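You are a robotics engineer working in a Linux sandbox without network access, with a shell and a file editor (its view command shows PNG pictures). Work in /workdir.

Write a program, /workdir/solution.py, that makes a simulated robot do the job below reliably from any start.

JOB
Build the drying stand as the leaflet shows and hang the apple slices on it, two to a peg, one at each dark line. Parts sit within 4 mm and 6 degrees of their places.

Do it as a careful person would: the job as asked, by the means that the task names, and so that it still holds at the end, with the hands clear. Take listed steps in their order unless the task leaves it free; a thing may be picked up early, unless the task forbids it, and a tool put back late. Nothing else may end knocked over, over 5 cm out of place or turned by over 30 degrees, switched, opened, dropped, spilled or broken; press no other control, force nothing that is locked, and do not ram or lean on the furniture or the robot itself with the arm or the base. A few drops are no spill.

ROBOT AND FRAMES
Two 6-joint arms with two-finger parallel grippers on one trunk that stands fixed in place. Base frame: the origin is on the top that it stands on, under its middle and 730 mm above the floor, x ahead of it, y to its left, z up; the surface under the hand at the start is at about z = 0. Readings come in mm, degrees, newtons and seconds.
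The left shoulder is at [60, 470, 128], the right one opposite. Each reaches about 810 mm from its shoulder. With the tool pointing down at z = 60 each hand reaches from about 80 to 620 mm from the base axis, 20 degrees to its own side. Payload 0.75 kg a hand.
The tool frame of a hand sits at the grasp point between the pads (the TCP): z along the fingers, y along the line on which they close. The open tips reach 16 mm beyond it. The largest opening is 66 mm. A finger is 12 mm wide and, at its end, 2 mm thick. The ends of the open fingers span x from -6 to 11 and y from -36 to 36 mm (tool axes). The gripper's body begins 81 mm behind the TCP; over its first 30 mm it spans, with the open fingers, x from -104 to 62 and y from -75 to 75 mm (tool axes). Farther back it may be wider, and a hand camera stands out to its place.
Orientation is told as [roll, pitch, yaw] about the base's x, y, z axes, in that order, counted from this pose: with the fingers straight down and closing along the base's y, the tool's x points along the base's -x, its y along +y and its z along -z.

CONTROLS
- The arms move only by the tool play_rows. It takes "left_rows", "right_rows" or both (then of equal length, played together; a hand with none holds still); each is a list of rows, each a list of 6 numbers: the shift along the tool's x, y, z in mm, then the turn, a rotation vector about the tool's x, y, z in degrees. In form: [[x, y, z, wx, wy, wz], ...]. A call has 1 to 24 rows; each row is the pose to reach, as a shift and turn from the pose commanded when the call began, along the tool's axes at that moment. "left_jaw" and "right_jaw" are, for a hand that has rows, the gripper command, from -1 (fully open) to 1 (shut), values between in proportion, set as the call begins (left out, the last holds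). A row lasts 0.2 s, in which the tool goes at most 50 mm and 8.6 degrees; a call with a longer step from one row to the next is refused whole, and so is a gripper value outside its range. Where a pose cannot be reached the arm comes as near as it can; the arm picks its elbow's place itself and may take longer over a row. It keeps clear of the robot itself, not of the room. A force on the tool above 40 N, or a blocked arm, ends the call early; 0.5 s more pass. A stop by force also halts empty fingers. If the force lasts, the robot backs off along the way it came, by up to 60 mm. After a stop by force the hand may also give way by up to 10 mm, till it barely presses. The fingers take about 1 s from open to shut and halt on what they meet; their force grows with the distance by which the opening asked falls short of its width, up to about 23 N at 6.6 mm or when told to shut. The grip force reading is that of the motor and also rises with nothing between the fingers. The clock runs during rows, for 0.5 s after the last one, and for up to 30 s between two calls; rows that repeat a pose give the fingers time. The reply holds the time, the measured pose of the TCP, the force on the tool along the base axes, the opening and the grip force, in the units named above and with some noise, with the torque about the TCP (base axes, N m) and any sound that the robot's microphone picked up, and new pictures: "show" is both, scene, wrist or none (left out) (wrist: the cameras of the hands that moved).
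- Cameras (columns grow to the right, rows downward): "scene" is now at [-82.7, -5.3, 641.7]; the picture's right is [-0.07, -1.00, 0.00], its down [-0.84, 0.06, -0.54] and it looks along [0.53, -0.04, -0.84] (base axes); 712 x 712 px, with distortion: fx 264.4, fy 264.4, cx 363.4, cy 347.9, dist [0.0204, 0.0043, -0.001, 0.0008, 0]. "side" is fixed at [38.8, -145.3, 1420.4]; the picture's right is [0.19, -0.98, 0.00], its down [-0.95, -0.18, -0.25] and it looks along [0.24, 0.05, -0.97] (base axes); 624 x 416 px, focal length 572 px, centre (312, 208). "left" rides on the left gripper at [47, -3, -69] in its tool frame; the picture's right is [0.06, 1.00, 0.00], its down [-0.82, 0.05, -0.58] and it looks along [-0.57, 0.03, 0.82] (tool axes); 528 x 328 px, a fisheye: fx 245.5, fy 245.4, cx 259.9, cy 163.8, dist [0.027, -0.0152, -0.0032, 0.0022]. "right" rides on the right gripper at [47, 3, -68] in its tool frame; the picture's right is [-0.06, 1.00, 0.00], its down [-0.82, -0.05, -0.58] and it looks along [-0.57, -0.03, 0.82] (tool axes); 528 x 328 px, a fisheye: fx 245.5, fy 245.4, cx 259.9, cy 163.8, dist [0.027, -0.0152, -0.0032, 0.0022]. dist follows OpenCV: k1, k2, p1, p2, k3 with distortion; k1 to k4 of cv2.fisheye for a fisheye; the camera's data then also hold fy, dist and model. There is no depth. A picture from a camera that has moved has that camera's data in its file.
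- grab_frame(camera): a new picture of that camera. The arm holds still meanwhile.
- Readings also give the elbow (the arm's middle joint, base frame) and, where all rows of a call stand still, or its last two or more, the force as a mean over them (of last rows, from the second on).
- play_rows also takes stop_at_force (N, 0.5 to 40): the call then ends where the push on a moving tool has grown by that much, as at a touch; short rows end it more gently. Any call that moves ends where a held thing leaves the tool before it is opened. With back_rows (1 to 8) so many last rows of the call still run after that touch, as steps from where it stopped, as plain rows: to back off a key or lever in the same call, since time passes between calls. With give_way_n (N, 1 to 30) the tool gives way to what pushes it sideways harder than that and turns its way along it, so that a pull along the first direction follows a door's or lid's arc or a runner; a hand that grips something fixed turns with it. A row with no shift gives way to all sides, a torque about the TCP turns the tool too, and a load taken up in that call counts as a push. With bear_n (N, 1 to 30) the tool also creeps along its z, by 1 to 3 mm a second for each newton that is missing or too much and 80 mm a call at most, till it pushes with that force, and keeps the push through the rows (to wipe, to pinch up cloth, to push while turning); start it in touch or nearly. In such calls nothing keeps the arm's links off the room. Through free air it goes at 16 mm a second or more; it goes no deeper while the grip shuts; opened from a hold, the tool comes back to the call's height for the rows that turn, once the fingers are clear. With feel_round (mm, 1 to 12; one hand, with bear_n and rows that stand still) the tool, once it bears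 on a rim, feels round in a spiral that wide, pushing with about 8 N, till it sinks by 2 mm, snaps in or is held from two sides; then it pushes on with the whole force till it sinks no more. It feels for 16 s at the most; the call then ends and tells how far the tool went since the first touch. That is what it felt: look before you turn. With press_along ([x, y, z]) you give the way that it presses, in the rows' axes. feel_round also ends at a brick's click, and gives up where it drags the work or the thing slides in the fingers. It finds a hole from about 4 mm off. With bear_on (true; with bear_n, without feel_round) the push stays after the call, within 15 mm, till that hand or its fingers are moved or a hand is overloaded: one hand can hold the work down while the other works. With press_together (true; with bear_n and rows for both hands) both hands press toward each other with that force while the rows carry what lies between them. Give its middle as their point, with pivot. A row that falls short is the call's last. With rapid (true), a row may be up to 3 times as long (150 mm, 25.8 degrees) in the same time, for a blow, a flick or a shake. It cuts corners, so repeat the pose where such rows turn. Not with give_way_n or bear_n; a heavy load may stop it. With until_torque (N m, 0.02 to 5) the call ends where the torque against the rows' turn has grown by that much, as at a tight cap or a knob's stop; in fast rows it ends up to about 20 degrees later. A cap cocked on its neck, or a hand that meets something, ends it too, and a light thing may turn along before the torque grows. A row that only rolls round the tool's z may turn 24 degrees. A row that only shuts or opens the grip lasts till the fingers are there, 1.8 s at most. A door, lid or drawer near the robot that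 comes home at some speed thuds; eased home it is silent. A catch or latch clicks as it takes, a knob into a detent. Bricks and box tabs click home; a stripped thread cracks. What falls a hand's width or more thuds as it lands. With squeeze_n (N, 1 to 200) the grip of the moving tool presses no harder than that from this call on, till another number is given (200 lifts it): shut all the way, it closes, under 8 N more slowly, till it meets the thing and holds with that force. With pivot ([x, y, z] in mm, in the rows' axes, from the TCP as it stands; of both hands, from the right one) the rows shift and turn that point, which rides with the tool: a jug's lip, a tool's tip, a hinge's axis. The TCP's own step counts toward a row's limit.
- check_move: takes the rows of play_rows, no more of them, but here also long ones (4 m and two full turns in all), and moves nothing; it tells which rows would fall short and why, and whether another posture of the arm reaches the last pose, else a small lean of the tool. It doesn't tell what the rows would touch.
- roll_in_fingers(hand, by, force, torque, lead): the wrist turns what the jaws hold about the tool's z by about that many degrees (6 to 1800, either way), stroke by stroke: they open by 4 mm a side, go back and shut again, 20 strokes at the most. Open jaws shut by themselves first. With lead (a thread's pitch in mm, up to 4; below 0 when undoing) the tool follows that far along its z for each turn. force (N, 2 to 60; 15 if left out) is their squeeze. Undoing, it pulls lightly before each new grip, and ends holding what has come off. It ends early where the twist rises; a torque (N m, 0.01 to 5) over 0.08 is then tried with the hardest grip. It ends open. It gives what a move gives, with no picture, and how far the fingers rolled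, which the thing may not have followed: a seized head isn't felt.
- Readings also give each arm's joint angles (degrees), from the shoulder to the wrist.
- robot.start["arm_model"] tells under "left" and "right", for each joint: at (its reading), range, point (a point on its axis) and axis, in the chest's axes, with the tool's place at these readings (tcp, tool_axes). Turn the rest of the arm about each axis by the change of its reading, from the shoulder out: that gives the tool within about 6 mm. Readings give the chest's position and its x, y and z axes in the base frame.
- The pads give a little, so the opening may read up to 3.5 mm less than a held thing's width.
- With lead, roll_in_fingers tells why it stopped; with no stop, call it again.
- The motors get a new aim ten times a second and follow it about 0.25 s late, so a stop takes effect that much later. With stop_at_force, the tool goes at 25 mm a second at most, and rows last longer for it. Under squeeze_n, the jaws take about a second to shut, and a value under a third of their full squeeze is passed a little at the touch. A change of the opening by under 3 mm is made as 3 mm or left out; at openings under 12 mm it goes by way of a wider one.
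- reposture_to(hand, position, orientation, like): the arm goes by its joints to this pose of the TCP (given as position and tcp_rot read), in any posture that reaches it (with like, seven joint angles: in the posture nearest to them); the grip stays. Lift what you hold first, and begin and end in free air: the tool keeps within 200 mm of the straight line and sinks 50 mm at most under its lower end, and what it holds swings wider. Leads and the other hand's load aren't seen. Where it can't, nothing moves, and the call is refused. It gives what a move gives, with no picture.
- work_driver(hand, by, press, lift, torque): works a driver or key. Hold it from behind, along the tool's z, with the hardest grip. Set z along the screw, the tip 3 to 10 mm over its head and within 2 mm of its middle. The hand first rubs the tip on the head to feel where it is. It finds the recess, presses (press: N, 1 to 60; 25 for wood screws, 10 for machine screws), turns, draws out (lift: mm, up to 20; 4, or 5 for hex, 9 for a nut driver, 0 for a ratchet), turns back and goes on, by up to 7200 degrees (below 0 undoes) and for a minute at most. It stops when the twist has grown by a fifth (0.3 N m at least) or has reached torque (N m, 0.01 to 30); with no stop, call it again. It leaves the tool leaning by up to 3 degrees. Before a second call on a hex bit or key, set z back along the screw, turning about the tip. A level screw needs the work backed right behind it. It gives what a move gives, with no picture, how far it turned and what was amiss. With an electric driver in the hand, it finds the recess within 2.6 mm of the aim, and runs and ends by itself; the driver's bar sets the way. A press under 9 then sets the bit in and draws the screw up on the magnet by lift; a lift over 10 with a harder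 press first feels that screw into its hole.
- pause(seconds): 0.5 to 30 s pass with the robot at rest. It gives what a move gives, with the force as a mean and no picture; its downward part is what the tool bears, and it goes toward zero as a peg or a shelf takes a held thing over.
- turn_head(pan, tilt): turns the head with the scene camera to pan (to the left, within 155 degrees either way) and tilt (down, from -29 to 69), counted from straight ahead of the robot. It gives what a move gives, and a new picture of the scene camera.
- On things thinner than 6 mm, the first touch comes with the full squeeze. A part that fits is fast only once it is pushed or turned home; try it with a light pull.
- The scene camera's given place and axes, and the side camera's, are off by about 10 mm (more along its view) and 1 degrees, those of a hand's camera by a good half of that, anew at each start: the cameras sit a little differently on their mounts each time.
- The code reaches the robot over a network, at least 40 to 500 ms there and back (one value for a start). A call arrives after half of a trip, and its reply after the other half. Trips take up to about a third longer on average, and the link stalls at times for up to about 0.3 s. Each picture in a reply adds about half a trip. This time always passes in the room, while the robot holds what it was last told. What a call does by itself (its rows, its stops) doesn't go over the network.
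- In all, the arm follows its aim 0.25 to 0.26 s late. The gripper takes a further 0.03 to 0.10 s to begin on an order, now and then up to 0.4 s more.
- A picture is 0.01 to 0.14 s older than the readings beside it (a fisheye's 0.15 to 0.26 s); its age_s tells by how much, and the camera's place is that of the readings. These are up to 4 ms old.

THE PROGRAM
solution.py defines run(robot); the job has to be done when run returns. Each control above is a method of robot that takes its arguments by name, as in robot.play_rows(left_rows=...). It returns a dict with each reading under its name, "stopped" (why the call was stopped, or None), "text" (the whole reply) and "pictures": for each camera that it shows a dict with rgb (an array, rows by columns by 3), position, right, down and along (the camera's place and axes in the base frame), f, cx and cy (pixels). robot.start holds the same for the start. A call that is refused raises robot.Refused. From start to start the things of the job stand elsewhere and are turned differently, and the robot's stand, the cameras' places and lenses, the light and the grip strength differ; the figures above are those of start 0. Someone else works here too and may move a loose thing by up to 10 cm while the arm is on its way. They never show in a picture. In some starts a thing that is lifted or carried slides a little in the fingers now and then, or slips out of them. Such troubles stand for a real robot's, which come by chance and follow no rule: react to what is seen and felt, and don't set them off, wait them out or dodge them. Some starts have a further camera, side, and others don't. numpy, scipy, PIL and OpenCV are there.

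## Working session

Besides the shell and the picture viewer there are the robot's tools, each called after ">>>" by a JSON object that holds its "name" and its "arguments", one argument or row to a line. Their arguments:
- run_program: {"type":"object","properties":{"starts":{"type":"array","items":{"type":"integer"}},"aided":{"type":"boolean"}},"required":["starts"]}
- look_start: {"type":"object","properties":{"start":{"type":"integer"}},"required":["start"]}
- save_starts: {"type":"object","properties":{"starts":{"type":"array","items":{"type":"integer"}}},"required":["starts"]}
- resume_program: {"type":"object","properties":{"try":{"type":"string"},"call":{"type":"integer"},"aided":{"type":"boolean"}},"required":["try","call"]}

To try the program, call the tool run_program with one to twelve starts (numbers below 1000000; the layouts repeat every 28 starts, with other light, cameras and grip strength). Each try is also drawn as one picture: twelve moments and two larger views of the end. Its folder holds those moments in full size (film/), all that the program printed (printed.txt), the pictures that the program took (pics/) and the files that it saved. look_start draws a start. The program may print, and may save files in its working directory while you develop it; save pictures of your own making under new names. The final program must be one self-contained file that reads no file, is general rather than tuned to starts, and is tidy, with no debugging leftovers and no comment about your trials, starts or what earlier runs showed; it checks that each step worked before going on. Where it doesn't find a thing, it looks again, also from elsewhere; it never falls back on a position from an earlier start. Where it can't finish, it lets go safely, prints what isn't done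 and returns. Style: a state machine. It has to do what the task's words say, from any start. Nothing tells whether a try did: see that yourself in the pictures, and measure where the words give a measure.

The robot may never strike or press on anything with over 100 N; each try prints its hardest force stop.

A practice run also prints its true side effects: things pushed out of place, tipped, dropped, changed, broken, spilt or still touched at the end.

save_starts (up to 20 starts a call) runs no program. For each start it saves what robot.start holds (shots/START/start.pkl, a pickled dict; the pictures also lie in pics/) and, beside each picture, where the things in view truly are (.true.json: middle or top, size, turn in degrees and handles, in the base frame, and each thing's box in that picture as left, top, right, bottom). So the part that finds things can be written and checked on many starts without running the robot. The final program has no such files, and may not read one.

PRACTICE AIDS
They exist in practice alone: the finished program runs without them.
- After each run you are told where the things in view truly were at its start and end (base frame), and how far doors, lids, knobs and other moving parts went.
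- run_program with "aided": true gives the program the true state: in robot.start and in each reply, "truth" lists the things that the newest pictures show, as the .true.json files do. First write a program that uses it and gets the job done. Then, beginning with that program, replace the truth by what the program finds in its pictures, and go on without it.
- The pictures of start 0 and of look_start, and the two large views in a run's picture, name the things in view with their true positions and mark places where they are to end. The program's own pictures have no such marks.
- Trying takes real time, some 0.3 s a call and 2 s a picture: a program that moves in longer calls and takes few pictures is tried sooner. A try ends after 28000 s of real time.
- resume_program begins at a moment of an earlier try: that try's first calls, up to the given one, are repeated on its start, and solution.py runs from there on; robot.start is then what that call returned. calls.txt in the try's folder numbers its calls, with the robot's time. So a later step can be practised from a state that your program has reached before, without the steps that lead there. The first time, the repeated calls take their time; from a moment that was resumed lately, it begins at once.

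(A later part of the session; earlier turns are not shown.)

```bash
cd /workdir && cat src/i_job.py
```

```text
from h_grips import *

# ---------------------------------------------------------------- the job

PARKED = {hand: shift(290, SHOULDER[hand][Y], 320) @ TOOL_DOWN for hand in HANDS}
SQUEEZE = {"mast": 200, "bar": 200, "peg": 200, "slice": 5}
FOUND_YAWS = {"foot": (0, 180), "rack": (0, 90), "rest": (0, 180), "bar": (0,), "mast": range(0, 180, 30)}
STORED = {"rest": {f"peg{i}": shift(x, 55.4, 27.4) for i, x in enumerate(REST_SLOTS)},
          "rack": {f"slice{i}": shift(x, y, 37.9) for i, (x, y) in enumerate(RACK_SLOTS)}}
STORED_PLAY = {"rest": spread((1.5, 3, 0.3), (0.2, 0.01, 1.2)), "rack": spread((1, 1, 0.3), (2, 0.01, 1))}
SEATED_PLAY = {"mast": spread((0.3, 0.3, 1), (0.7, 0.7, 0.8)), "bar": spread((0.4, 0.3, 0.5), (0.8, 1, 1)),
               "peg": spread((0.2, 1, 0.2), (1.3, 0.01, 1.3)), "slice": spread((0.7, 2, 0.4), (2, 0.01, 2))}
TIPS = {"mast": (0, 0, 0), "bar": (0, 0, -15), "peg": (0, TENON, 0), "slice": (0, 0, 0)}
GRIP_PLAY = spread((1.5, 0.4, 1.5), (1.5, 3, 1.5))
SURE, CERTAIN = 0.75, 0.85
HOME = 1.2
WELL_PLACED, PLACED = (3, 5), (4, 6)

State = enum.Enum("State", "PREPARE SURVEY TOUR CHOOSE PICK DECIDE HAND_OVER BRING LINE_UP PUSH WITHDRAW RELEASE "
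                           "CHECK ADJUST SEEK PUT_DOWN INSPECT RECOVER GIVE_UP FINISH DONE")
MOST_VISITS = collections.defaultdict(lambda: 40, {State.RECOVER: 8, State.WITHDRAW: 10, State.HAND_OVER: 5})
MOST_ADJUSTMENTS = 3


def lying_doubt(seat, shifts, degrees):
    """The covariance, in its own frame, of a thing that lies flat and may be shifted and turned so much."""
    into = adjoint(frame(seat[:3, :3].T))
    return into @ spread((shifts, shifts, 0.1), (0.05, 0.05, degrees)) @ into.T


def around(point, doubt):
    """A covariance that is told about a thing's point, in the thing's own frame."""
    return adjoint(shift(*point)) @ doubt @ adjoint(shift(*point)).T


def remoteness(pose):
    return np.linalg.norm(pose[:3, 3] - SHOULDER["right"])


class Job:
    """The state machine; each state is the method of its name and returns the next state."""

    def __init__(self, robot):
        self.world = World()
        self.body = Body(robot, self.world)
        self.state, self.failed, self.visits = State.PREPARE, None, collections.Counter()
        self.order, self.filled = list(PLACES), {"ground": "foot"}
        self.unchecked, self.lost, self.inspected = [], [], False
        self.goal = self.part = self.origin = self.plan = self.picture = None
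        self.hand, self.grip, self.engaged = None, None, False

    def step(self):
        """Runs the current state. Trouble leads to recovery, and too many tries at one place to giving up."""
        self.visits[self.goal, self.state] += 1
        if self.visits[self.goal, self.state] > MOST_VISITS[self.state]:
            self.state = State.GIVE_UP
        try:
            self.state = getattr(self, self.state.name.lower())()
        except (Trouble, self.body.robot.Refused, np.linalg.LinAlgError) as trouble:
            print(f"Trouble in {self.state.name}: {trouble}")
            self.failed = self.state
            self.state = {State.GIVE_UP: State.FINISH, State.FINISH: State.DONE}.get(self.state, State.RECOVER)

    # ------------------------------------------------------------ seeing

    @property
    def place(self):
        return PLACES[self.goal]

    @property
    def base(self):
        return self.filled[self.place.on]

    def root(self, name):
        return name if self.world.parent[name] in (None, *HANDS) else self.root(self.world.parent[name])

    def unsettle(self, name, share=1):
        """Allows for a thing's having moved: within its play, or a little in the fingers or on the table."""
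        world = self.world
        if world.parent[name] in HANDS:
            into = adjoint(inverse(world.seat[name]))
            doubt = into @ GRIP_PLAY @ into.T
        elif world.parent[name] is None:
            doubt = lying_doubt(world.seat[name], 2, 0.7 + 100 / SHAPES[kind_of(name)].size)
        else:
            doubt = SEATED_PLAY[kind_of(name)]
        world.loosen(name, doubt * share ** 2)

    def shake(self, name, share=1):
        for member in self.world.family(self.root(name)):
            self.unsettle(member, share)

    def look(self, hand, *names):
        """Matches these things, each with all that is joined to it, in a new picture of the hand's camera."""
        world, camera = self.world, hand + " camera"
        self.picture, support = self.body.picture(camera), {}
        for name in names:
            start, best = world.state(), (-1, None, {})
            for share in (0, 1) if kind_of(name) == "slice" and world.parent[name] in HANDS else (0, 1, 3):
                world.restore(start)
                self.shake(name, share)
                found = world.match(camera, self.picture, world.family(self.root(name)))
                best = max(best, (self.evidence(name, found, name != self.part) - 0.06 * share, world.state(), found), key=lambda entry: entry[0])
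                if best[0] >= SURE:
                    break
            world.restore(best[1])
            support.update(best[2])
        return support

    def expect(self, hand, *names):
        """Raises trouble unless each thing shows where it should; for one out of view, what it stands on must."""
        support = self.look(hand, *names)
        for name in names:
            if self.evidence(name, support, name != self.part) < IN_PLACE:
                raise Trouble(f"the {name} is not where it should be")

    def evidence(self, name, support, indirect=True):
        """The support for a thing; if it is out of view and that will do, for the nearest thing that bears it."""
        if name in support or not indirect:
            return support.get(name, 0)
        return self.evidence(self.world.parent[name], support) if self.world.parent[name] else SURE

    def views(self, point, distance, sides):
        """Brings a free hand's camera to look at a point from each side in turn, and yields that hand."""
        for side in sides:
            for hand in sorted({*HANDS} - {self.hand}, key=lambda hand: np.linalg.norm(point - SHOULDER[hand])):
                if self.world.opening[hand] < OPEN - 6:
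                    self.body.grip(hand, OPEN)
                tool = plan_view(self.world, hand, point, distance, side)
                if tool is not None:
                    self.park(OTHER[hand])
                    self.body.travel(hand, tool)
                    yield hand
                    break

    def misplaced(self, goal, limits):
        distance, angle = gap(PLACES[goal].seat, self.world.seat[self.filled[goal]])
        return distance > limits[0] or angle > limits[1]

    def locate(self, hand):
        """The support for the part on its base: at its seat or, if that fits clearly better, along the way in."""
        world, place = self.world, self.place
        support = self.look(hand, self.part).get(self.part, 0)
        if support < CERTAIN and not world.children(self.part):
            start = world.state()
            outs = (4, 8, 12, 17) if place.kind != "slice" else (-8, -4, 4, 8) if support >= IN_PLACE else range(-34, 35, 5)
            seats = [shift(*place.out * out) @ place.seat for out in outs]
            other = world.choose(hand + " camera", self.picture, self.part, self.base, seats, SEATED_PLAY[place.kind])
            if other.get(self.part, 0) > min(CERTAIN, max(support + 0.25, IN_PLACE)) and other[self.part] > support + 0.1:
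                return other[self.part]
            world.restore(start)
        return support

    def lose(self, name):
        """Notes that a part, and all that it bore, has to be sought."""
        world = self.world
        for member in world.family(name):
            if world.parent[member] not in STORED:
                world.put(member, None, world.pose(member), spread(1, 1))
            self.filled = {goal: part for goal, part in self.filled.items() if part != member}
            self.lost += [member] * (member not in self.lost)
        self.unchecked = [goal for goal in self.unchecked if goal in self.filled]

    # ------------------------------------------------------------ moving

    def park(self, hand):
        if gap(self.world.pose(hand), PARKED[hand])[0] > 40:
            self.body.travel(hand, PARKED[hand])

    def take(self):
        """Comes up to the part as planned, looking on the way, and shuts the fingers on it."""
        world, body, name, hand, grip = self.world, self.body, self.part, self.plan.hand, self.plan.grip
        hold = self.plan.copy @ grip.pose
        body.grip(hand, grip.opening)
        body.travel(hand, world.pose(name) @ hold @ shift(z=-60))
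        self.expect(hand, name)
        body.slide(hand, world.pose(name) @ hold @ shift(z=-25))
        self.expect(hand, name)
        body.slide(hand, world.pose(name) @ hold @ shift(z=-8))
        body.settle(hand, world.pose(name) @ hold, within=(1.5, 1, 1.5))
        body.relax(hand)
        if not self.holds(hand, grip):
            raise Trouble(f"the fingers missed the {name}")
        self.shake(name, 0.5)
        world.put(name, hand, inverse(grip.pose), np.zeros((6, 6)))
        self.unsettle(name)
        self.hand, self.grip, self.inspected = hand, grip, False

    def holds(self, hand, grip):
        """Shuts the fingers and tells whether they stop at the part's width."""
        for _ in range(2):
            self.body.grip(hand, 0, SQUEEZE[kind_of(self.part)])
        return -4 < self.world.opening[hand] - grip.width < 3

    def let_go(self, parent, seat, doubt):
        """Opens the fingers, takes it that the part now sits so, and backs off."""
        hand = self.hand
        self.body.relax(hand)
        self.body.grip(hand, self.grip.opening)
        self.world.put(self.part, parent, seat, doubt)
        self.hand, self.engaged = None, False
        self.body.slide(hand, self.world.pose(hand) @ shift(z=-60))

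    def aim(self, out):
        """The tool pose that holds the part so far out from its seat."""
        return (self.world.pose(self.base) @ way_in(self.place, self.plan.copy, self.plan.slant, out)
                @ inverse(self.world.seat[self.part]))

    def remaining(self):
        """How far the part still is from its seat, along the way in."""
        return (inverse(self.world.pose(self.base)) @ self.world.pose(self.part) - self.place.seat)[:3, 3] @ self.place.out

    def settle(self, out):
        tip = self.world.seat[self.part] @ inverse(self.plan.copy) @ shift(*TIPS[self.place.kind])
        self.body.settle(self.hand, self.aim(out), tip, (1.3 if self.place.kind == "slice" else 0.6) + abs(self.place.out))

    def gauge(self):
        """Looks how far out the part still is after it has touched its place."""
        self.shake(self.base)
        self.unsettle(self.part, 0.3)
        self.expect(self.hand, self.base, self.part)
        return self.remaining()

    def wiggle(self, tool):
        """Circles the pushed part about the way in, and twists a peg as far as the arm may, to free it from the rim."""
        world, seat = self.world, self.world.seat[self.part] @ inverse(self.plan.copy)
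        across, postures = np.cross(self.place.out, (1, 0, 0)), []
        for phase in np.linspace(0, 4 * np.pi, 25):
            size = min(phase, 4 * np.pi - phase, 2) / 2
            sway = shift(*1.5 * size * (np.cos(phase) * across + (np.sin(phase), 0, 0)))
            for degrees in (10, 6, 3, 0) if self.place.kind == "peg" else (0,):
                joints = world.joints_for(self.hand, tool @ seat @ sway @ turn(Y, degrees * DEG * np.sin(phase / 2))
                                          @ inverse(seat))
                if leeway(joints) > 3:
                    break
            postures.append(joints)
        self.body.follow(self.hand, postures, 12 if self.place.kind == "peg" else 2, False)

    # ------------------------------------------------------------ states: getting to know the table

    def prepare(self):
        """Learns where each hand's camera sits from the fingers in its picture, and clears the head's view."""
        world, body, start = self.world, self.body, self.body.robot.start
        world.put("scene", "head", np.eye(4), HEAD_MOUNT)
        for hand in HANDS:
            picture = Picture(start["pictures"][hand])
            world.put(hand + " camera", hand, inverse(read_tool(start, hand)) @ picture.pose, CAMERA_MOUNT)
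            world.match(hand + " camera", picture, [hand])
        for hand in HANDS:
            body.anchor(hand, solve(hand, shift(*world.pose(hand)[:2, 3], PARKED[hand][Z, 3]) @ TOOL_DOWN))
            body.slide(hand, PARKED[hand], 40)
        body.robot.turn_head(pan=0, tilt=63)
        return State.SURVEY

    def survey(self):
        """Finds, from the head, all that is not known yet or has been moved."""
        world, picture = self.world, self.body.picture("scene")
        astray = [name for name in FOUND_YAWS if name not in world.seat or world.parent[name] is None
                  and world.match("scene", picture, world.family(name)).get(name, 1) < IN_PLACE]
        for name in {"mast", "bar"} & {*astray} & {*world.seat}:
            astray.remove(name)
            self.lose(name)
        search = Search(picture, world.pose("scene"))
        outline = search.table_outline()
        search.keep_to(outline)
        if "leaflet" not in world.seat:
            world.table = outline
            world.put("leaflet", None, search.leaflet(), spread(1, 1))
        search.blank(world, [name for name in world.things() if self.root(name) not in astray + self.lost])
        for name in astray:
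            old = world.seat.get(name)
            found = find([search], name, LYING[name][:1])
            if not found:
                raise Trouble(f"the {name} is nowhere to be seen")
            seats = [found[0] @ turn(Z, yaw * DEG) for yaw in FOUND_YAWS[name]]
            if old is not None:
                seats = [min(seats + [seat @ HALF_TURNS[1] for seat in seats], key=lambda seat: gap(old, seat)[1])]
            for child, seat in STORED.get(name, {}).items() if old is None else ():
                world.put(child, name, seat, STORED_PLAY[name])
            world.choose("scene", picture, name, None, seats, lying_doubt(found[0], 20, 12 if name == "mast" else 3))
            search.eye = world.pose("scene")
            search.blank(world, world.family(name))
        return State.CHOOSE if self.goal else State.TOUR

    def tour(self):
        """Looks at the things from close by, which also teaches the arms' errors."""
        world, body = self.world, self.body
        for hand, sights in (("left", ("rest", "foot", "rest")), ("right", ("rack", "foot", "bar", "foot"))):
            for number, name in enumerate(sights):
                point = world.pose(name)[:3, 3] + 20 * UP
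                side = unit(SHOULDER[hand] - point) * (0.6, 0.6, 0) + UP + turn(Z, 2.0 * number)[:3, 0] * 0.5
                tool = plan_view(world, hand, point, 230 if number else 320, side)
                if tool is not None:
                    body.travel(hand, tool)
                    picture = body.picture(hand + " camera")
                    if not number:
                        seat = world.seat[name]
                        world.choose(hand + " camera", picture, name, None,
                                     [seat @ turn(Z, yaw * DEG) for yaw in FOUND_YAWS[name]], lying_doubt(seat, 8, 2))
                    for other in dict.fromkeys((name, *FOUND_YAWS)):
                        if number or other != name:
                            world.match(hand + " camera", picture, world.family(other))
                    picture.hidden[:] = 0
                    world.match(hand + " camera", picture, [hand])
            self.park(hand)
        self.order = working_order(world.pose("foot"))
        return State.CHOOSE

    # ------------------------------------------------------------ states: one part after the other

    def choose(self):
        world = self.world
        if self.hand:
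            return State.DECIDE
        if self.unchecked or self.lost:
            return State.CHECK if self.unchecked else State.SEEK
        for self.goal in self.order:
            if self.goal not in self.filled:
                return State.PICK
        return State.FINISH if self.inspected else State.INSPECT

    def pick(self):
        """Lifts the nearest spare part that can be brought to the place; strays go first."""
        world = self.world
        spare = [name for name in world.things() if kind_of(name) == self.place.kind and name not in self.filled.values()]
        for name in sorted(spare, key=lambda name: (world.parent[name] in STORED, remoteness(world.pose(name)))):
            self.part, self.plan = name, plan_picking(world, name, self.place, world.pose(self.base))
            if np.isfinite(self.plan.cost):
                break
        else:
            raise Trouble(f"no hand can bring a {self.place.kind} to the {self.goal}")
        self.park(OTHER[self.plan.hand])
        self.take()
        self.origin = world.pose(self.part)
        self.body.slide(self.hand, shift(z=LIFT) @ world.pose(self.hand))
        self.expect(self.hand, self.part)
        return State.DECIDE

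    def decide(self):
        world = self.world
        self.grip = self.grip._replace(pose=inverse(world.seat[self.part]))
        self.plan = plan_putting(world, self.hand, self.part, self.grip, self.place, world.pose(self.base))
        if np.isinf(self.plan.cost):
            return State.PUT_DOWN
        return State.BRING if self.plan.hand == self.hand else State.HAND_OVER

    def hand_over(self):
        world, body, giver, held = self.world, self.body, self.hand, self.grip
        meeting = plan_meeting(world, giver, self.part, held, self.plan.grip)
        if meeting is None:
            return State.PUT_DOWN
        body.travel(giver, meeting[0])
        body.relax(giver)
        self.unsettle(self.part, 0.5)
        self.expect(giver, self.part)
        self.plan = self.plan._replace(copy=meeting[1])
        self.take()
        body.grip(giver, held.opening)
        body.slide(giver, world.pose(giver) @ shift(z=-60))
        self.park(giver)
        self.expect(self.hand, self.part)
        return State.DECIDE

    def bring(self):
        self.body.travel(self.hand, self.aim(self.place.depth + STAND_OFF))
        self.unsettle(self.part, 0.5 if self.place.kind == "slice" else 1)
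        self.expect(self.hand, self.base, self.part)
        return State.LINE_UP

    def line_up(self):
        self.body.slide(self.hand, self.aim(self.place.depth + 7))
        for out in (4, 3):
            self.unsettle(self.part, 0.2)
            self.expect(self.hand, self.base, self.part)
            self.settle(self.place.depth + out)
        self.engaged = True
        return State.PUSH

    def push(self):
        """Threads a slice on to its line. Any other part goes in by one stroke, and the camera tells how far it got."""
        body, hand, place = self.body, self.hand, self.place
        if place.kind == "slice":
            body.slide(hand, self.aim(6), 8)
            self.gauge()
            self.settle(0)
            return State.RELEASE
        before = self.remaining()
        target = max(before - (19 if place.kind == "peg" else 13), -3)
        tool = self.aim(target)
        body.slide(hand, tool, 4, False)
        after = self.gauge()
        if after > max(target + 4, HOME):
            self.wiggle(tool)
            after = self.gauge()
        if HOME < after < min(before - 1, place.depth - 5):
            return State.PUSH
        return State.RELEASE if after < 9 else State.WITHDRAW

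    def withdraw(self):
        """Draws the part straight back for a new try, but lets go of one that is well in and will stay or sink home."""
        body, hand, place, out = self.body, self.hand, self.place, self.remaining()
        if out < place.depth - 13 and (place.out[Z] or self.failed is State.WITHDRAW):
            self.failed = None
            return State.RELEASE
        self.engaged = out < place.depth - 13
        way = self.world.pose(self.base)[:3, :3] @ place.out * max(place.depth + 14 - out, 14)
        body.relax(hand)
        body.slide(hand, shift(*way) @ self.world.pose(hand), 8, False)
        self.engaged = False
        self.gauge()
        return State.DECIDE

    def release(self):
        hand, place, out = self.hand, self.place, self.remaining()
        if place.kind == "slice" and self.failed is not State.RELEASE:
            self.body.slide(hand, shift(z=-HANG) @ self.world.true_tool(hand, self.body.drives[hand].aim), 4)
        self.filled[self.goal], self.failed = self.part, None
        self.unchecked.append(self.goal)
        self.shake(self.base)
        self.let_go(self.base, shift(*place.out * out * (place.out[Z] == 0)) @ place.seat,
                    SEATED_PLAY[place.kind] + spread(out * place.out[Z] * UP, 0))
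        if self.locate(hand) >= IN_PLACE and not self.misplaced(self.goal, WELL_PLACED):
            self.unchecked.pop()
        return State.CHOOSE

    def check(self):
        """Looks from other sides at a part that did not show at its place."""
        world, self.goal = self.world, self.unchecked[0]
        self.part, pose = self.filled[self.goal], world.pose(self.base) @ self.place.seat
        middle, sightings = carry(pose, [SHAPES[self.place.kind].middle])[0], []
        sides = [pose[:3, :3] @ side for side in ((0.8, -0.5, 1), (-0.8, -0.5, 1), (0, -0.2, 1))]
        for hand in self.views(middle, 190, sides):
            world.put(self.part, self.base, self.place.seat, SEATED_PLAY[self.place.kind] * 2)
            support = self.locate(hand)
            if support >= IN_PLACE:
                sightings.append((support, self.misplaced(self.goal, WELL_PLACED), world.seat[self.part]))
                if support >= CERTAIN and not sightings[-1][1]:
                    break
        self.unchecked.pop(0)
        if not sightings:
            self.lose(self.part)
            return State.CHOOSE
        _, misplaced, seat = max(sightings, key=lambda sighting: sighting[0] - 0.08 * sighting[1])
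        world.put(self.part, self.base, seat, SEATED_PLAY[self.place.kind])
        mendable = not world.children(self.part) and self.visits[self.goal, State.ADJUST] < MOST_ADJUSTMENTS
        return State.ADJUST if misplaced and mendable else State.CHOOSE

    def adjust(self):
        """Takes a part again where it sits, to bring it right home."""
        self.plan = plan_retaking(self.world, self.part, self.place, self.world.pose(self.base))
        if np.isinf(self.plan.cost):
            return State.CHOOSE
        self.unchecked.append(self.goal)
        self.park(OTHER[self.plan.hand])
        self.take()
        del self.filled[self.unchecked.pop()]
        self.engaged = True
        self.gauge()
        return State.PUSH

    def inspect(self):
        """Looks the whole stand over; parts that don't show at their places get a closer check."""
        pose, seen = self.world.pose("bar"), set()
        for hand in self.views(carry(pose, [(0, -60, 0)])[0], 280, [pose[:3, :3] @ (x, -0.5, 1) for x in (-0.5, 0.5)]):
            self.shake("bar", 0.5)
            seen |= {name for name, share in self.look(hand, "bar").items() if share >= IN_PLACE}
        self.unchecked = [goal for goal in self.order if self.filled[goal] not in seen or self.misplaced(goal, WELL_PLACED)]
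        self.inspected = True
        return State.CHOOSE

    # ------------------------------------------------------------ states: when something has gone wrong

    def recover(self):
        """Finds out what the fingers still hold, and gets both hands clear."""
        world, body = self.world, self.body
        for hand in HANDS:
            body.relax(hand)
        if self.hand and not self.holds(self.hand, self.grip):
            pose = world.pose(self.part)
            world.put(self.part, None, shift(z=self.origin[Z, 3] - pose[Z, 3]) @ pose, spread(1, 1))
            self.hand, self.engaged = None, False
        if self.engaged:
            return State.RELEASE if self.failed is State.RELEASE else State.WITHDRAW
        if not self.hand and self.part and self.part not in self.filled.values():
            self.lose(self.part)
        for hand in sorted(HANDS, key=lambda hand: hand == self.hand):
            if hand != self.hand:
                body.grip(hand, min(max(world.opening[hand], 16) + 8, OPEN))
                if Space(world, hand, world.opening[hand]).clearance(solve(hand, world.pose(hand))) < TRAVEL_MARGIN:
                    body.slide(hand, world.pose(hand) @ shift(z=-50))
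            self.park(hand)
        if self.hand:
            self.unsettle(self.part, 2)
            if self.look(self.hand, self.part).get(self.part, 0) < IN_PLACE:
                return State.PUT_DOWN
        return State.SURVEY

    def seek(self):
        """Looks from three sides for a lost part: where it was last, then wherever the head sees its like."""
        world, name = self.world, self.lost[0]
        kind, known = kind_of(name), [other for other in world.things() if other not in self.lost]
        for hand in HANDS:
            self.park(hand)
        overview = Search(self.body.picture("scene"), world.pose("scene"))
        overview.blank_for(kind, world, known)
        for guess in [world.pose(name)] + find([overview], kind, resting(kind), 2)[:4]:
            spot, searches = carry(guess, [SHAPES[kind].middle])[0] * (1, 1, 0) + 30 * UP, []
            sides = (turn(Z, RANDOM.uniform(0, 2) + np.array([0, 2.1, 4.2])) @ (0.6, 0, 1, 0))[:, :3]
            for hand in self.views(spot, 190 + 1.3 * SHAPES[kind].size, sides):
                self.look(hand, *STORED, "foot")
                searches.append(Search(self.picture, world.pose(hand + " camera")))
                searches[-1].blank_for(kind, world, known)
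            if len(searches) > 1 and self.identify(name, searches, spot):
                self.lost.remove(name)
                return State.CHOOSE
        raise Trouble(f"the {name} is nowhere to be seen")

    def identify(self, name, searches, near):
        """Fits a part at each likely pose, and keeps the best if two of the pictures bear it out."""
        world, kind = self.world, kind_of(name)
        shape, known = SHAPES[kind], [other for other in world.things() if other not in self.lost]
        start, best = world.state(), (IN_PLACE + 0.05, None)

        def likely(pose):
            return world.has_room(kind, pose, known) and sum(search.has_colour(shape, pose) for search in searches) > 1

        for loose in (0, 1):
            poses = [*filter(likely, find(searches, kind, resting(kind), 8, loose, near))]
            for pose, flip in itertools.product(poses[:6], FLIPS[kind]):
                world.restore(start)
                doubt = spread(3, 4) if loose else lying_doubt(pose @ flip, 2, 3)
                world.put(name, None, pose @ flip, around(shape.middle, doubt + spread(0.04 * np.ptp(shape.bounds, axis=0), 0.3)))
                supports = [self.recall(name, search) for search in searches * 2][len(searches):]
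                print(loose,name,carry(world.pose(name),[SHAPES[kind].middle])[0].round(),world.pose(name)[:3,1].round(2),np.round(supports,2),likely(world.seat[name]))#DEBUG
                if likely(world.seat[name]):
                    best = max(best, (np.mean(sorted(supports)[-2:]), world.seat[name]), key=lambda entry: entry[0])
        world.restore(start)
        if best[1] is not None:
            world.put(name, None, best[1], around(shape.middle, spread(2, 2)))
        return best[1] is not None

    def recall(self, name, search):
        """The support for a part in an earlier picture."""
        self.world.put("memory", None, search.eye, spread(1, 0.2))
        return self.world.match("memory", search.picture, [name], 0.4).get(name, 0)

    def put_down(self):
        """Sets the held part down, where it came from or on a free spot, to be taken anew."""
        world, body, hand = self.world, self.body, self.hand
        pose = plan_laying(world, hand, self.part, self.grip, self.origin)
        if pose is None:
            raise Trouble(f"there is no place to put the {self.part} down")
        tool = pose @ inverse(world.seat[self.part])
        body.travel(hand, shift(z=LIFT) @ tool)
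        body.settle(hand, shift(z=15) @ tool)
        body.slide(hand, tool, 4)
        self.let_go(None, pose, spread(1, 1))
        self.lose(self.part)
        return State.CHOOSE

    def give_up(self):
        if self.hand:
            self.release() if self.engaged else self.put_down()
        return State.FINISH

    def finish(self):
        undone = [goal for goal in self.order
                  if goal not in self.filled or goal in self.unchecked or self.misplaced(goal, PLACED)]
        print("Not done: " + ", ".join(undone) if undone else "The stand is built and all slices hang at their lines.")
        for hand in HANDS:
            self.park(hand)
        return State.DONE


def run(robot):
    job = Job(robot)
    while job.state is not State.DONE:
        job.step()
```

```bash
cd /workdir && cat src/a_geometry.py src/g_arms.py src/f_plan.py
```

```text
"""Builds the apple drying stand and hangs the slices on it.

Lengths are in mm, angles in radians unless named otherwise, poses are 4x4 matrices.
The cameras match edge models of the parts; a Kalman filter turns the matches into the poses
of the parts and the errors of the arms and cameras; a state machine plans and makes the moves.
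"""
import collections
import enum
import functools
import itertools

import cv2
import numpy as np
from scipy.sparse.csgraph import dijkstra
from scipy.spatial import cKDTree
from scipy.spatial.transform import Rotation

# ---------------------------------------------------------------- geometry

X, Y, Z = 0, 1, 2
DEG = np.pi / 180
RANDOM = np.random.default_rng(1)


def frame(rotation=np.eye(3), position=(0, 0, 0)):
    rotation, position = np.asarray(rotation, float), np.asarray(position, float)
    pose = np.zeros(np.broadcast_shapes(rotation.shape[:-2], position.shape[:-1]) + (4, 4))
    pose[..., :3, :3], pose[..., :3, 3], pose[..., 3, 3] = rotation, position, 1
    return pose


def shift(x=0, y=0, z=0):
    return frame(position=np.stack(np.broadcast_arrays(x, y, z), -1))


def turn(axis, angle):
    pose = np.zeros(np.shape(angle) + (4, 4)) + np.eye(4)
    a, b = (axis + 1) % 3, (axis + 2) % 3
    pose[..., a, a] = pose[..., b, b] = np.cos(angle)
    pose[..., b, a], pose[..., a, b] = np.sin(angle), -np.sin(angle)
    return pose


def inverse(pose):
    back = np.swapaxes(pose[..., :3, :3], -1, -2)
    return frame(back, -(back @ pose[..., :3, 3:])[..., 0])


def carry(pose, points):
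    """The points of a frame, told in the frame that its pose is given in."""
    return np.asarray(points, float) @ np.swapaxes(pose[..., :3, :3], -1, -2) + pose[..., None, :3, 3]


def twist(step):
    """The pose of a shift and a rotation vector."""
    return frame(Rotation.from_rotvec(step[..., 3:]).as_matrix(), step[..., :3])


def untwist(pose):
    return np.r_[pose[:3, 3], Rotation.from_matrix(pose[:3, :3]).as_rotvec()]


def adjoint(pose):
    """Takes a small twist from the pose's own frame to the outer one."""
    rotation, matrix = pose[:3, :3], np.zeros((6, 6))
    matrix[:3, :3] = matrix[3:, 3:] = rotation
    matrix[:3, 3:] = np.cross(pose[:3, 3], rotation.T).T
    return matrix


def spread(shifts, degrees):
    """The covariance of a twist with these standard deviations."""
    return np.diag(np.r_[np.ones(3) * shifts, np.ones(3) * degrees * DEG] ** 2)


def gap(a, b):
    """The distance and the angle in degrees between two poses."""
    step = untwist(inverse(a) @ b)
    return np.linalg.norm(step[:3]), np.linalg.norm(step[3:]) / DEG


def between(a, b, step=8, degrees=3):
    """Evenly spaced poses on the straight way from a (left out) to b."""
    whole = untwist(inverse(a) @ b)
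    distance, angle = gap(a, b)
    count = int(max(1, np.ceil(distance / step), np.ceil(angle / degrees)))
    return np.array([a @ twist(whole * (i + 1) / count) for i in range(count)])


def unit(vectors):
    return vectors / (np.linalg.norm(vectors, axis=-1, keepdims=True) + 1e-12)


# ---------------------------------------------------------------- arm kinematics

HANDS = ("right", "left")
OTHER = {"right": "left", "left": "right"}
SHOULDER = {"right": np.array([60, -470, 128.0]), "left": np.array([60, 470, 128.0])}
MIRROR = {"right": np.ones(6), "left": np.array([-1, 1, 1, -1, 1, -1.0])}
UPPER_ARM, ELBOW_OFFSET, FOREARM, HAND_LENGTH = 300, 59.55, 300, 199.8
JOINT_AXES = (Z, Y, Y, X, Y, X)
JOINT_SEATS = (shift(), shift(), shift(ELBOW_OFFSET, 0, UPPER_ARM) @ turn(Y, -np.pi / 2),
               shift(FOREARM), shift(), shift())
TOOL_SEAT = shift(HAND_LENGTH) @ turn(Y, np.pi / 2)
LOWEST = np.array([-150, -95, 24, -170, 12, -170]) * DEG
HIGHEST = np.array([150, 66, 160, 170, 120, 170]) * DEG
TOOL_DOWN = turn(Y, np.pi)


def links(hand, joints):
    """The frames of the six joints and, last, of the tool."""
    pose, frames = shift(*SHOULDER[hand]), []
    for index, (seat, axis) in enumerate(zip(JOINT_SEATS, JOINT_AXES)):
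        pose = pose @ seat @ turn(axis, joints[..., index])
        frames.append(pose)
    return frames + [pose @ TOOL_SEAT]


def forward(hand, joints):
    return links(hand, joints)[-1]


def jacobian(hand, joints):
    """The tool's twist, in its own frame, for a turn of each joint."""
    *frames, tool = links(hand, joints)
    back = inverse(tool)
    return np.stack([adjoint(back @ f)[:, 3 + axis] for f, axis in zip(frames, JOINT_AXES)], 1)


def solve(hand, tool):
    """The joint angles for tool poses, with the elbow up and the wrist bent down."""
    wrist = tool[..., :3, 3] - HAND_LENGTH * tool[..., :3, 2] - SHOULDER[hand]
    upper, lean = np.hypot(UPPER_ARM, ELBOW_OFFSET), np.arctan2(ELBOW_OFFSET, UPPER_ARM)
    cosine = np.clip(((wrist ** 2).sum(-1) - upper ** 2 - FOREARM ** 2) / (2 * upper * FOREARM), -1, 1)
    bend, waist = np.arccos(cosine), np.arctan2(wrist[..., 1], wrist[..., 0])
    lift = (np.arctan2(np.hypot(wrist[..., 0], wrist[..., 1]), wrist[..., 2]) - lean
            - np.arctan2(FOREARM * np.sin(bend), upper + FOREARM * cosine))
    rest = inverse(turn(Z, waist) @ turn(Y, lift + bend + lean - np.pi / 2)) @ tool @ inverse(TOOL_SEAT)
    return np.stack([waist, lift, bend + lean, np.arctan2(rest[..., 1, 0], -rest[..., 2, 0]),
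                     np.arccos(np.clip(rest[..., 0, 0], -1, 1)),
                     np.arctan2(rest[..., 0, 1], rest[..., 0, 2])], -1)


def leeway(joints):
    """Degrees to the nearest limit of the joints' working ranges; below zero where out of reach.

    Near full stretch a degree of the elbow gains little reach, and so counts less.
    """
    above, below = (joints - LOWEST) / DEG, (HIGHEST - joints) / DEG
    above[..., 2] *= np.clip(0.25 + above[..., 2] / 80, 0.4, 1)
    return np.minimum(above, below).min(-1)


def sag(hand, joints):
    """How far the arm's weight turns each joint off its command."""
    *frames, tool = links(hand, joints)
    elbow, wrist = frames[2][:3, 3], frames[3][:3, 3]
    weights = ((2, 8.0, 0.3 * SHOULDER[hand] + 0.7 * elbow), (3, 7.4, (elbow + wrist) / 2),
               (6, 8.8, carry(tool, [(-10, 0, -110)])[0]))
    torque = np.zeros(6)
    for bearers, weight, middle in weights:
        for j in range(bearers):
            torque[j] += frames[j][:3, JOINT_AXES[j]] @ np.cross(middle - frames[j][:3, 3], (0, 0, -weight))
    return torque / 1000 * np.array([0, 0.135, 0.165, 0.6, 0.3, 0]) * DEG
from f_plan import *

# ---------------------------------------------------------------- moving and looking

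FRICTION = np.array([0.3, 0.5, 0.38, 0.16, 0.12, 0.3]) * DEG
STILL = 0.12 / JOINT_LEVERS
OPEN = 66
CAMERA_MOUNT = spread((3.6, 3.6, 6.5), 0.4)
HEAD_MOUNT = spread((7, 7, 12), 0.8)


class Trouble(Exception):
    """A step did not go as planned."""


def read_tool(reply, hand):
    rotation = Rotation.from_euler("xyz", reply[hand + "_tcp_rot"], degrees=True).as_matrix()
    return frame(rotation, reply[hand + "_position"]) @ TOOL_DOWN


class Drive:
    """Learns how far each soft joint stays off its command: by a bias, and by friction against its way."""

    def __init__(self, hand):
        self.hand, self.command, self.aim, self.way = hand, None, None, np.zeros(6)
        self.play = np.c_[np.zeros(6), FRICTION]
        self.cov = np.tile(np.diag([0.3, 0.08]) ** 2 * DEG ** 2, (6, 1, 1))

    def command_for(self, joints, way):
        return joints - sag(self.hand, joints) - self.play[:, 0] + way * self.play[:, 1]

    def learn(self, before, after, moving):
        travel = abs(after - before) + 0.3 * np.linalg.norm(after - before)
        self.cov += np.diag([1, 0.03]) * (0.025 * DEG + 0.3 * DEG * np.sqrt(np.minimum(travel, 0.5)))[:, None, None] ** 2
        rows = np.c_[np.ones(6), -self.way]
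        surprise = self.command_for(after, self.way) - self.command
        lever = np.einsum("jab,jb->ja", self.cov, rows)
        gain = moving[:, None] * lever / ((lever * rows).sum(1) + (0.08 * DEG) ** 2)[:, None]
        self.play += gain * surprise[:, None]
        self.play[:, 1] = np.clip(self.play[:, 1], 0.2 * FRICTION, 3 * FRICTION)
        self.cov -= gain[:, :, None] * lever[:, None]


class Body:
    """The robot's arms, grippers and cameras, in terms of where the tools truly are."""

    def __init__(self, robot, world):
        self.robot, self.world = robot, world
        self.drives = {hand: Drive(hand) for hand in HANDS}
        self.read(robot.start)

    def read(self, reply):
        self.reply = reply
        for hand in HANDS:
            self.world.read_joints(hand, solve(hand, read_tool(reply, hand)))
            self.world.opening[hand] = reply[hand + "_grip_width"]

    def anchor(self, hand, joints):
        """Commands a posture outright, so that the command is known again."""
        drive = self.drives[hand]
        command = drive.command_for(joints, 0)
        tool = forward(hand, command)
        angles = Rotation.from_matrix((tool @ TOOL_DOWN)[:3, :3]).as_euler("xyz", degrees=True)
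        self.read(self.robot.reposture_to(hand=hand, position=tool[:3, 3].tolist(), orientation=angles.tolist(),
                                          like=np.insert(command * MIRROR[hand] / DEG, 2, 0).tolist()))
        drive.command, drive.aim, drive.way = command, joints, np.zeros(6)

    def play(self, hand, commands, **options):
        drive = self.drives[hand]
        for first in range(0, len(commands), 24):
            part = np.array(commands[first:first + 24])
            rows = [untwist(step) / np.repeat([1, DEG], 3) for step in inverse(forward(hand, drive.command)) @ forward(hand, part)]
            self.read(self.robot.play_rows(**{hand + "_rows": np.array(rows).tolist()},
                                           **(options if first + 24 >= len(commands) else {})))
            drive.command = part[-1]
            if self.reply["stopped"] or "out of reach" in self.reply["text"]:
                drive.command = None
                raise Trouble(f"the {hand} arm was stopped: {self.reply['stopped'] or 'out of reach'}")

    def follow(self, hand, postures, speed, free=True, **options):
        """Moves through postures, as the joints should read them, by at most speed mm in a row.

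        A free move starts from where the arm is and teaches its drive; one in contact goes on from the last aim.
        """
        drive = self.drives[hand]
        if drive.command is None:
            self.anchor(hand, self.world.joints[hand])
        before = self.world.joints[hand]
        commands, moving = [drive.command], np.zeros(6, bool)
        for last, joints in zip([before if free else drive.aim, *postures], postures):
            if leeway(joints) < min(-2.5, leeway(last) - 0.5):
                raise Trouble(f"the {hand} arm can't reach there")
            moving |= abs(joints - last) > STILL
            drive.way = np.where(abs(joints - last) > STILL, np.sign(joints - last), drive.way * moving)
            commands.append(drive.command_for(joints, drive.way))
        drive.aim = postures[-1]
        self.play(hand, paced(hand, np.array(commands), speed) + [commands[-1]] * 2, **options)
        if free:
            drive.learn(before, self.world.joints[hand], moving)

    def slide(self, hand, tool, speed=12, free=True, **options):
        """Moves the tool straight to a pose."""
        start = self.world.true_tool(hand, self.world.joints[hand] if free else self.drives[hand].aim)
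        self.follow(hand, [self.world.joints_for(hand, pose) for pose in between(start, tool)], speed, free, **options)

    def settle(self, hand, tool, spot=np.eye(4), within=(0.7, 0.7, 1.2)):
        """Slides to a pose and corrects what the soft joints leave, till a spot of the tool is within so many mm."""
        for attempt in range(10):
            miss = untwist(inverse(tool @ spot) @ self.world.pose(hand) @ spot)
            if max(np.linalg.norm(miss[:3] / within), np.linalg.norm(miss[3:]) / (0.6 * DEG)) < 1 + attempt / 10:
                break
            self.slide(hand, tool)

    def travel(self, hand, tool, ignore=(), **options):
        """Moves the tool to a pose on a way that keeps clear of everything."""
        world = self.world
        space = Space(world, hand, world.opening[hand], ignore)
        route = space.route(solve(hand, world.pose(hand)), solve(hand, tool))
        if route is None:
            raise Trouble(f"the {hand} arm finds no free way")
        way = np.concatenate([np.linspace(a, b, int(abs(b - a).max() / 0.15) + 2)[1:] for a, b in zip(route, route[1:])])
        self.follow(hand, [world.joints_for(hand, pose) for pose in forward(hand, way)],
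                    28 if world.children(hand) else 40, **options)

    def relax(self, hand):
        """Takes the pull off the joints, so that the arm stays where it is."""
        self.drives[hand].aim = self.world.joints[hand]
        self.follow(hand, [self.world.joints[hand]], 12, False)

    def grip(self, hand, opening, squeeze=200):
        self.play(hand, [self.drives[hand].command] * 5, squeeze_n=squeeze, **{hand + "_jaw": max(1 - 2 * opening / OPEN, -1)})

    def picture(self, camera):
        """A picture from the head, or from a hand that stands still."""
        if camera == "scene":
            picture = Picture(self.robot.grab_frame(camera=camera)["pictures"][camera])
            self.world.head = picture.pose
            return picture
        hand = self.world.parent[camera]
        self.play(hand, [self.drives[hand].command], show="wrist")
        picture = Picture(self.reply["pictures"][hand])
        picture.hide_fingers(inverse(self.world.seat[camera]), self.world.opening[hand])
        return picture


def paced(hand, commands, speed):
    """Rows along a path of commands that start and end gently."""
    tools = forward(hand, commands)
    steps = [max(distance, 6.5 * angle, 1e-6) for distance, angle in map(gap, tools, tools[1:])]
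    along = np.r_[0, np.cumsum(np.maximum(steps, abs(np.diff(commands, axis=0)).max(1) * 200))]
    count = int(np.ceil(along[-1] / speed)) + 2 * (along[-1] > 2 * speed)
    strides = np.minimum(np.minimum(np.arange(1, count + 1), np.arange(count, 0, -1)) / 3, 1)
    marks = np.cumsum(strides) / strides.sum() * along[-1]
    return list(np.stack([np.interp(marks, along, column) for column in commands.T], 1))
from e_search import *

# ---------------------------------------------------------------- planning moves

ROOMY = 40
TRAVEL_MARGIN = 22
JOINT_LEVERS = np.array([500, 500, 400, 150, 200, 100])
BODY_BALLS = np.array([(x, y, -88, 22) for x in (-15, 15) for y in (-60, -30, 0, 30, 60)]
                      + [(-5, 0, -120, 38), (0, 0, -160, 46), (0, 0, -200, 48), (-90, 0, -118, 34),
                         (-50, 0, -125, 25), (52, 0, -78, 19), (42, 0, -100, 24)], float)
LINK_BALLS = {1: np.array([(0, 0, z, 50) for z in (215, 290)], float),
              2: np.array([(x, 0, 0, 50) for x in (0, 60, 120, 180, 240)], float)}


def gripper_balls(opening):
    """Balls (x, y, z, radius) that fill the gripper."""
    balls = [(22, 17, -52, 12)]
    for depth in (1.5, 7, 15, 26, 41, 59, 76):
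        (x0, x1), y = finger_section(depth)
        radius = np.ptp(y) / 2
        balls += [(x, np.mean(y), 16 - depth, radius) for x in np.linspace(x0 + radius, x1 - radius, 3)]
    balls = np.array(balls) + (0, opening / 2, 0, 0)
    return np.r_[balls, balls * (1, -1, 1, 1), BODY_BALLS]


def load_balls(shape, seat):
    """Balls that cover a held thing."""
    size = np.ptp(shape.bounds, axis=0)
    counts = np.ceil(size / max(size.min(), 12) - 0.3).astype(int)
    cells = (np.array(list(np.ndindex(*counts))) + 0.5) * size / counts + shape.bounds[0]
    return np.c_[carry(seat, cells), np.full(len(cells), 0.7 * (size / counts).max())]


class Space:
    """The free room of one arm, with its fingers opened so far and with what it holds."""

    def __init__(self, world, hand, opening, ignore=(), other_arm=True):
        self.hand, self.wall = hand, np.inf if world.table is None else np.sort(world.table[:, X])[2:].mean()
        held = world.children(hand)
        self.balls = np.concatenate([gripper_balls(opening)] + [
            load_balls(SHAPES[kind_of(name)], world.seat[name]) for name in held if name not in ignore])
        names = [name for name in world.things() if name not in held and name not in ignore]
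        self.bodies = [(SHAPES[kind_of(name)], pose) for name, pose in zip(names, world.poses(names))]
        self.bodies += [(TRUNK_SHAPE, np.eye(4))] + (world.arm_bodies(OTHER[hand]) if other_arm else [])

    def clearance(self, joints):
        """For each posture: the least distance to anything, ROOMY at the most."""
        frames = links(self.hand, joints)
        parts = [(frames[-1], self.balls)] + [(frames[link], balls) for link, balls in LINK_BALLS.items()]
        centres = np.concatenate([carry(pose, balls[:, :3]) for pose, balls in parts], -2)
        radii = np.concatenate([balls[:, 3] for _, balls in parts]) + 0 * centres[..., Z]
        free = np.minimum(np.minimum(centres[..., Z], self.wall - centres[..., X]) - radii, ROOMY)
        for shape, pose in self.bodies:
            local = carry(inverse(pose), centres)
            near = np.maximum(shape.bounds[0] - local, local - shape.bounds[1]).max(-1) < radii + free
            free[near] = np.minimum(free[near], shape.distance(local[near]) - radii[near])
        return free.min(-1)

    def route(self, start, goal):
        """Postures from start to goal with free straight ways between them; None if there are none."""
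        ends = np.array([start, goal])
        slack = np.minimum(self.clearance(ends), TRAVEL_MARGIN) - 2
        tools = forward(self.hand, ends)
        raised = solve(self.hand, np.concatenate([shift(z=np.array([40, 90, 160])) @ tools[:, None],
                                                  tools[:, None] @ shift(z=np.array([-40, -90]))], 1)).reshape(-1, 6)
        for count, widening in ((0, 0.15), (60, 0.15), (300, 0.1), (300, 0.02)):
            blend = start + RANDOM.uniform(0, 1, (count, 1)) * (goal - start)
            nodes = np.r_[raised, blend + RANDOM.normal((0, -15, 0, 0, 0, 0), (20, 20, 20, 15, 20, 30), (count, 6)) * DEG]
            nodes = np.r_[ends, nodes[(leeway(nodes) > 0) & (self.clearance(nodes) > TRAVEL_MARGIN)]]
            costs, proved = 30 + np.linalg.norm((nodes[:, None] - nodes) * JOINT_LEVERS, axis=-1), set()
            for _ in range(150):
                lengths, before = dijkstra(costs, indices=0, return_predecessors=True)
                if np.isinf(lengths[1]):
                    break
                chain = [1]
                while chain[0]:
                    chain.insert(0, before[chain[0]])
                for a, b in set(zip(chain, chain[1:])) - proved:
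                    if not self.passable(nodes[a], nodes[b], ends, slack, widening):
                        costs[a, b] = np.inf
                        break
                    proved.add((a, b))
                else:
                    return nodes[chain]
        return None

    def passable(self, a, b, ends, slack, widening):
        """The margin may be smaller only near the ends of the whole route."""
        way = np.linspace(a, b, int(np.linalg.norm((b - a) * JOINT_LEVERS) / 12) + 2)
        from_ends = np.linalg.norm((way[:, None] - ends) * JOINT_LEVERS, axis=-1)
        return (self.clearance(way) >= np.minimum((slack + widening * from_ends).min(1), TRAVEL_MARGIN)).all()
```

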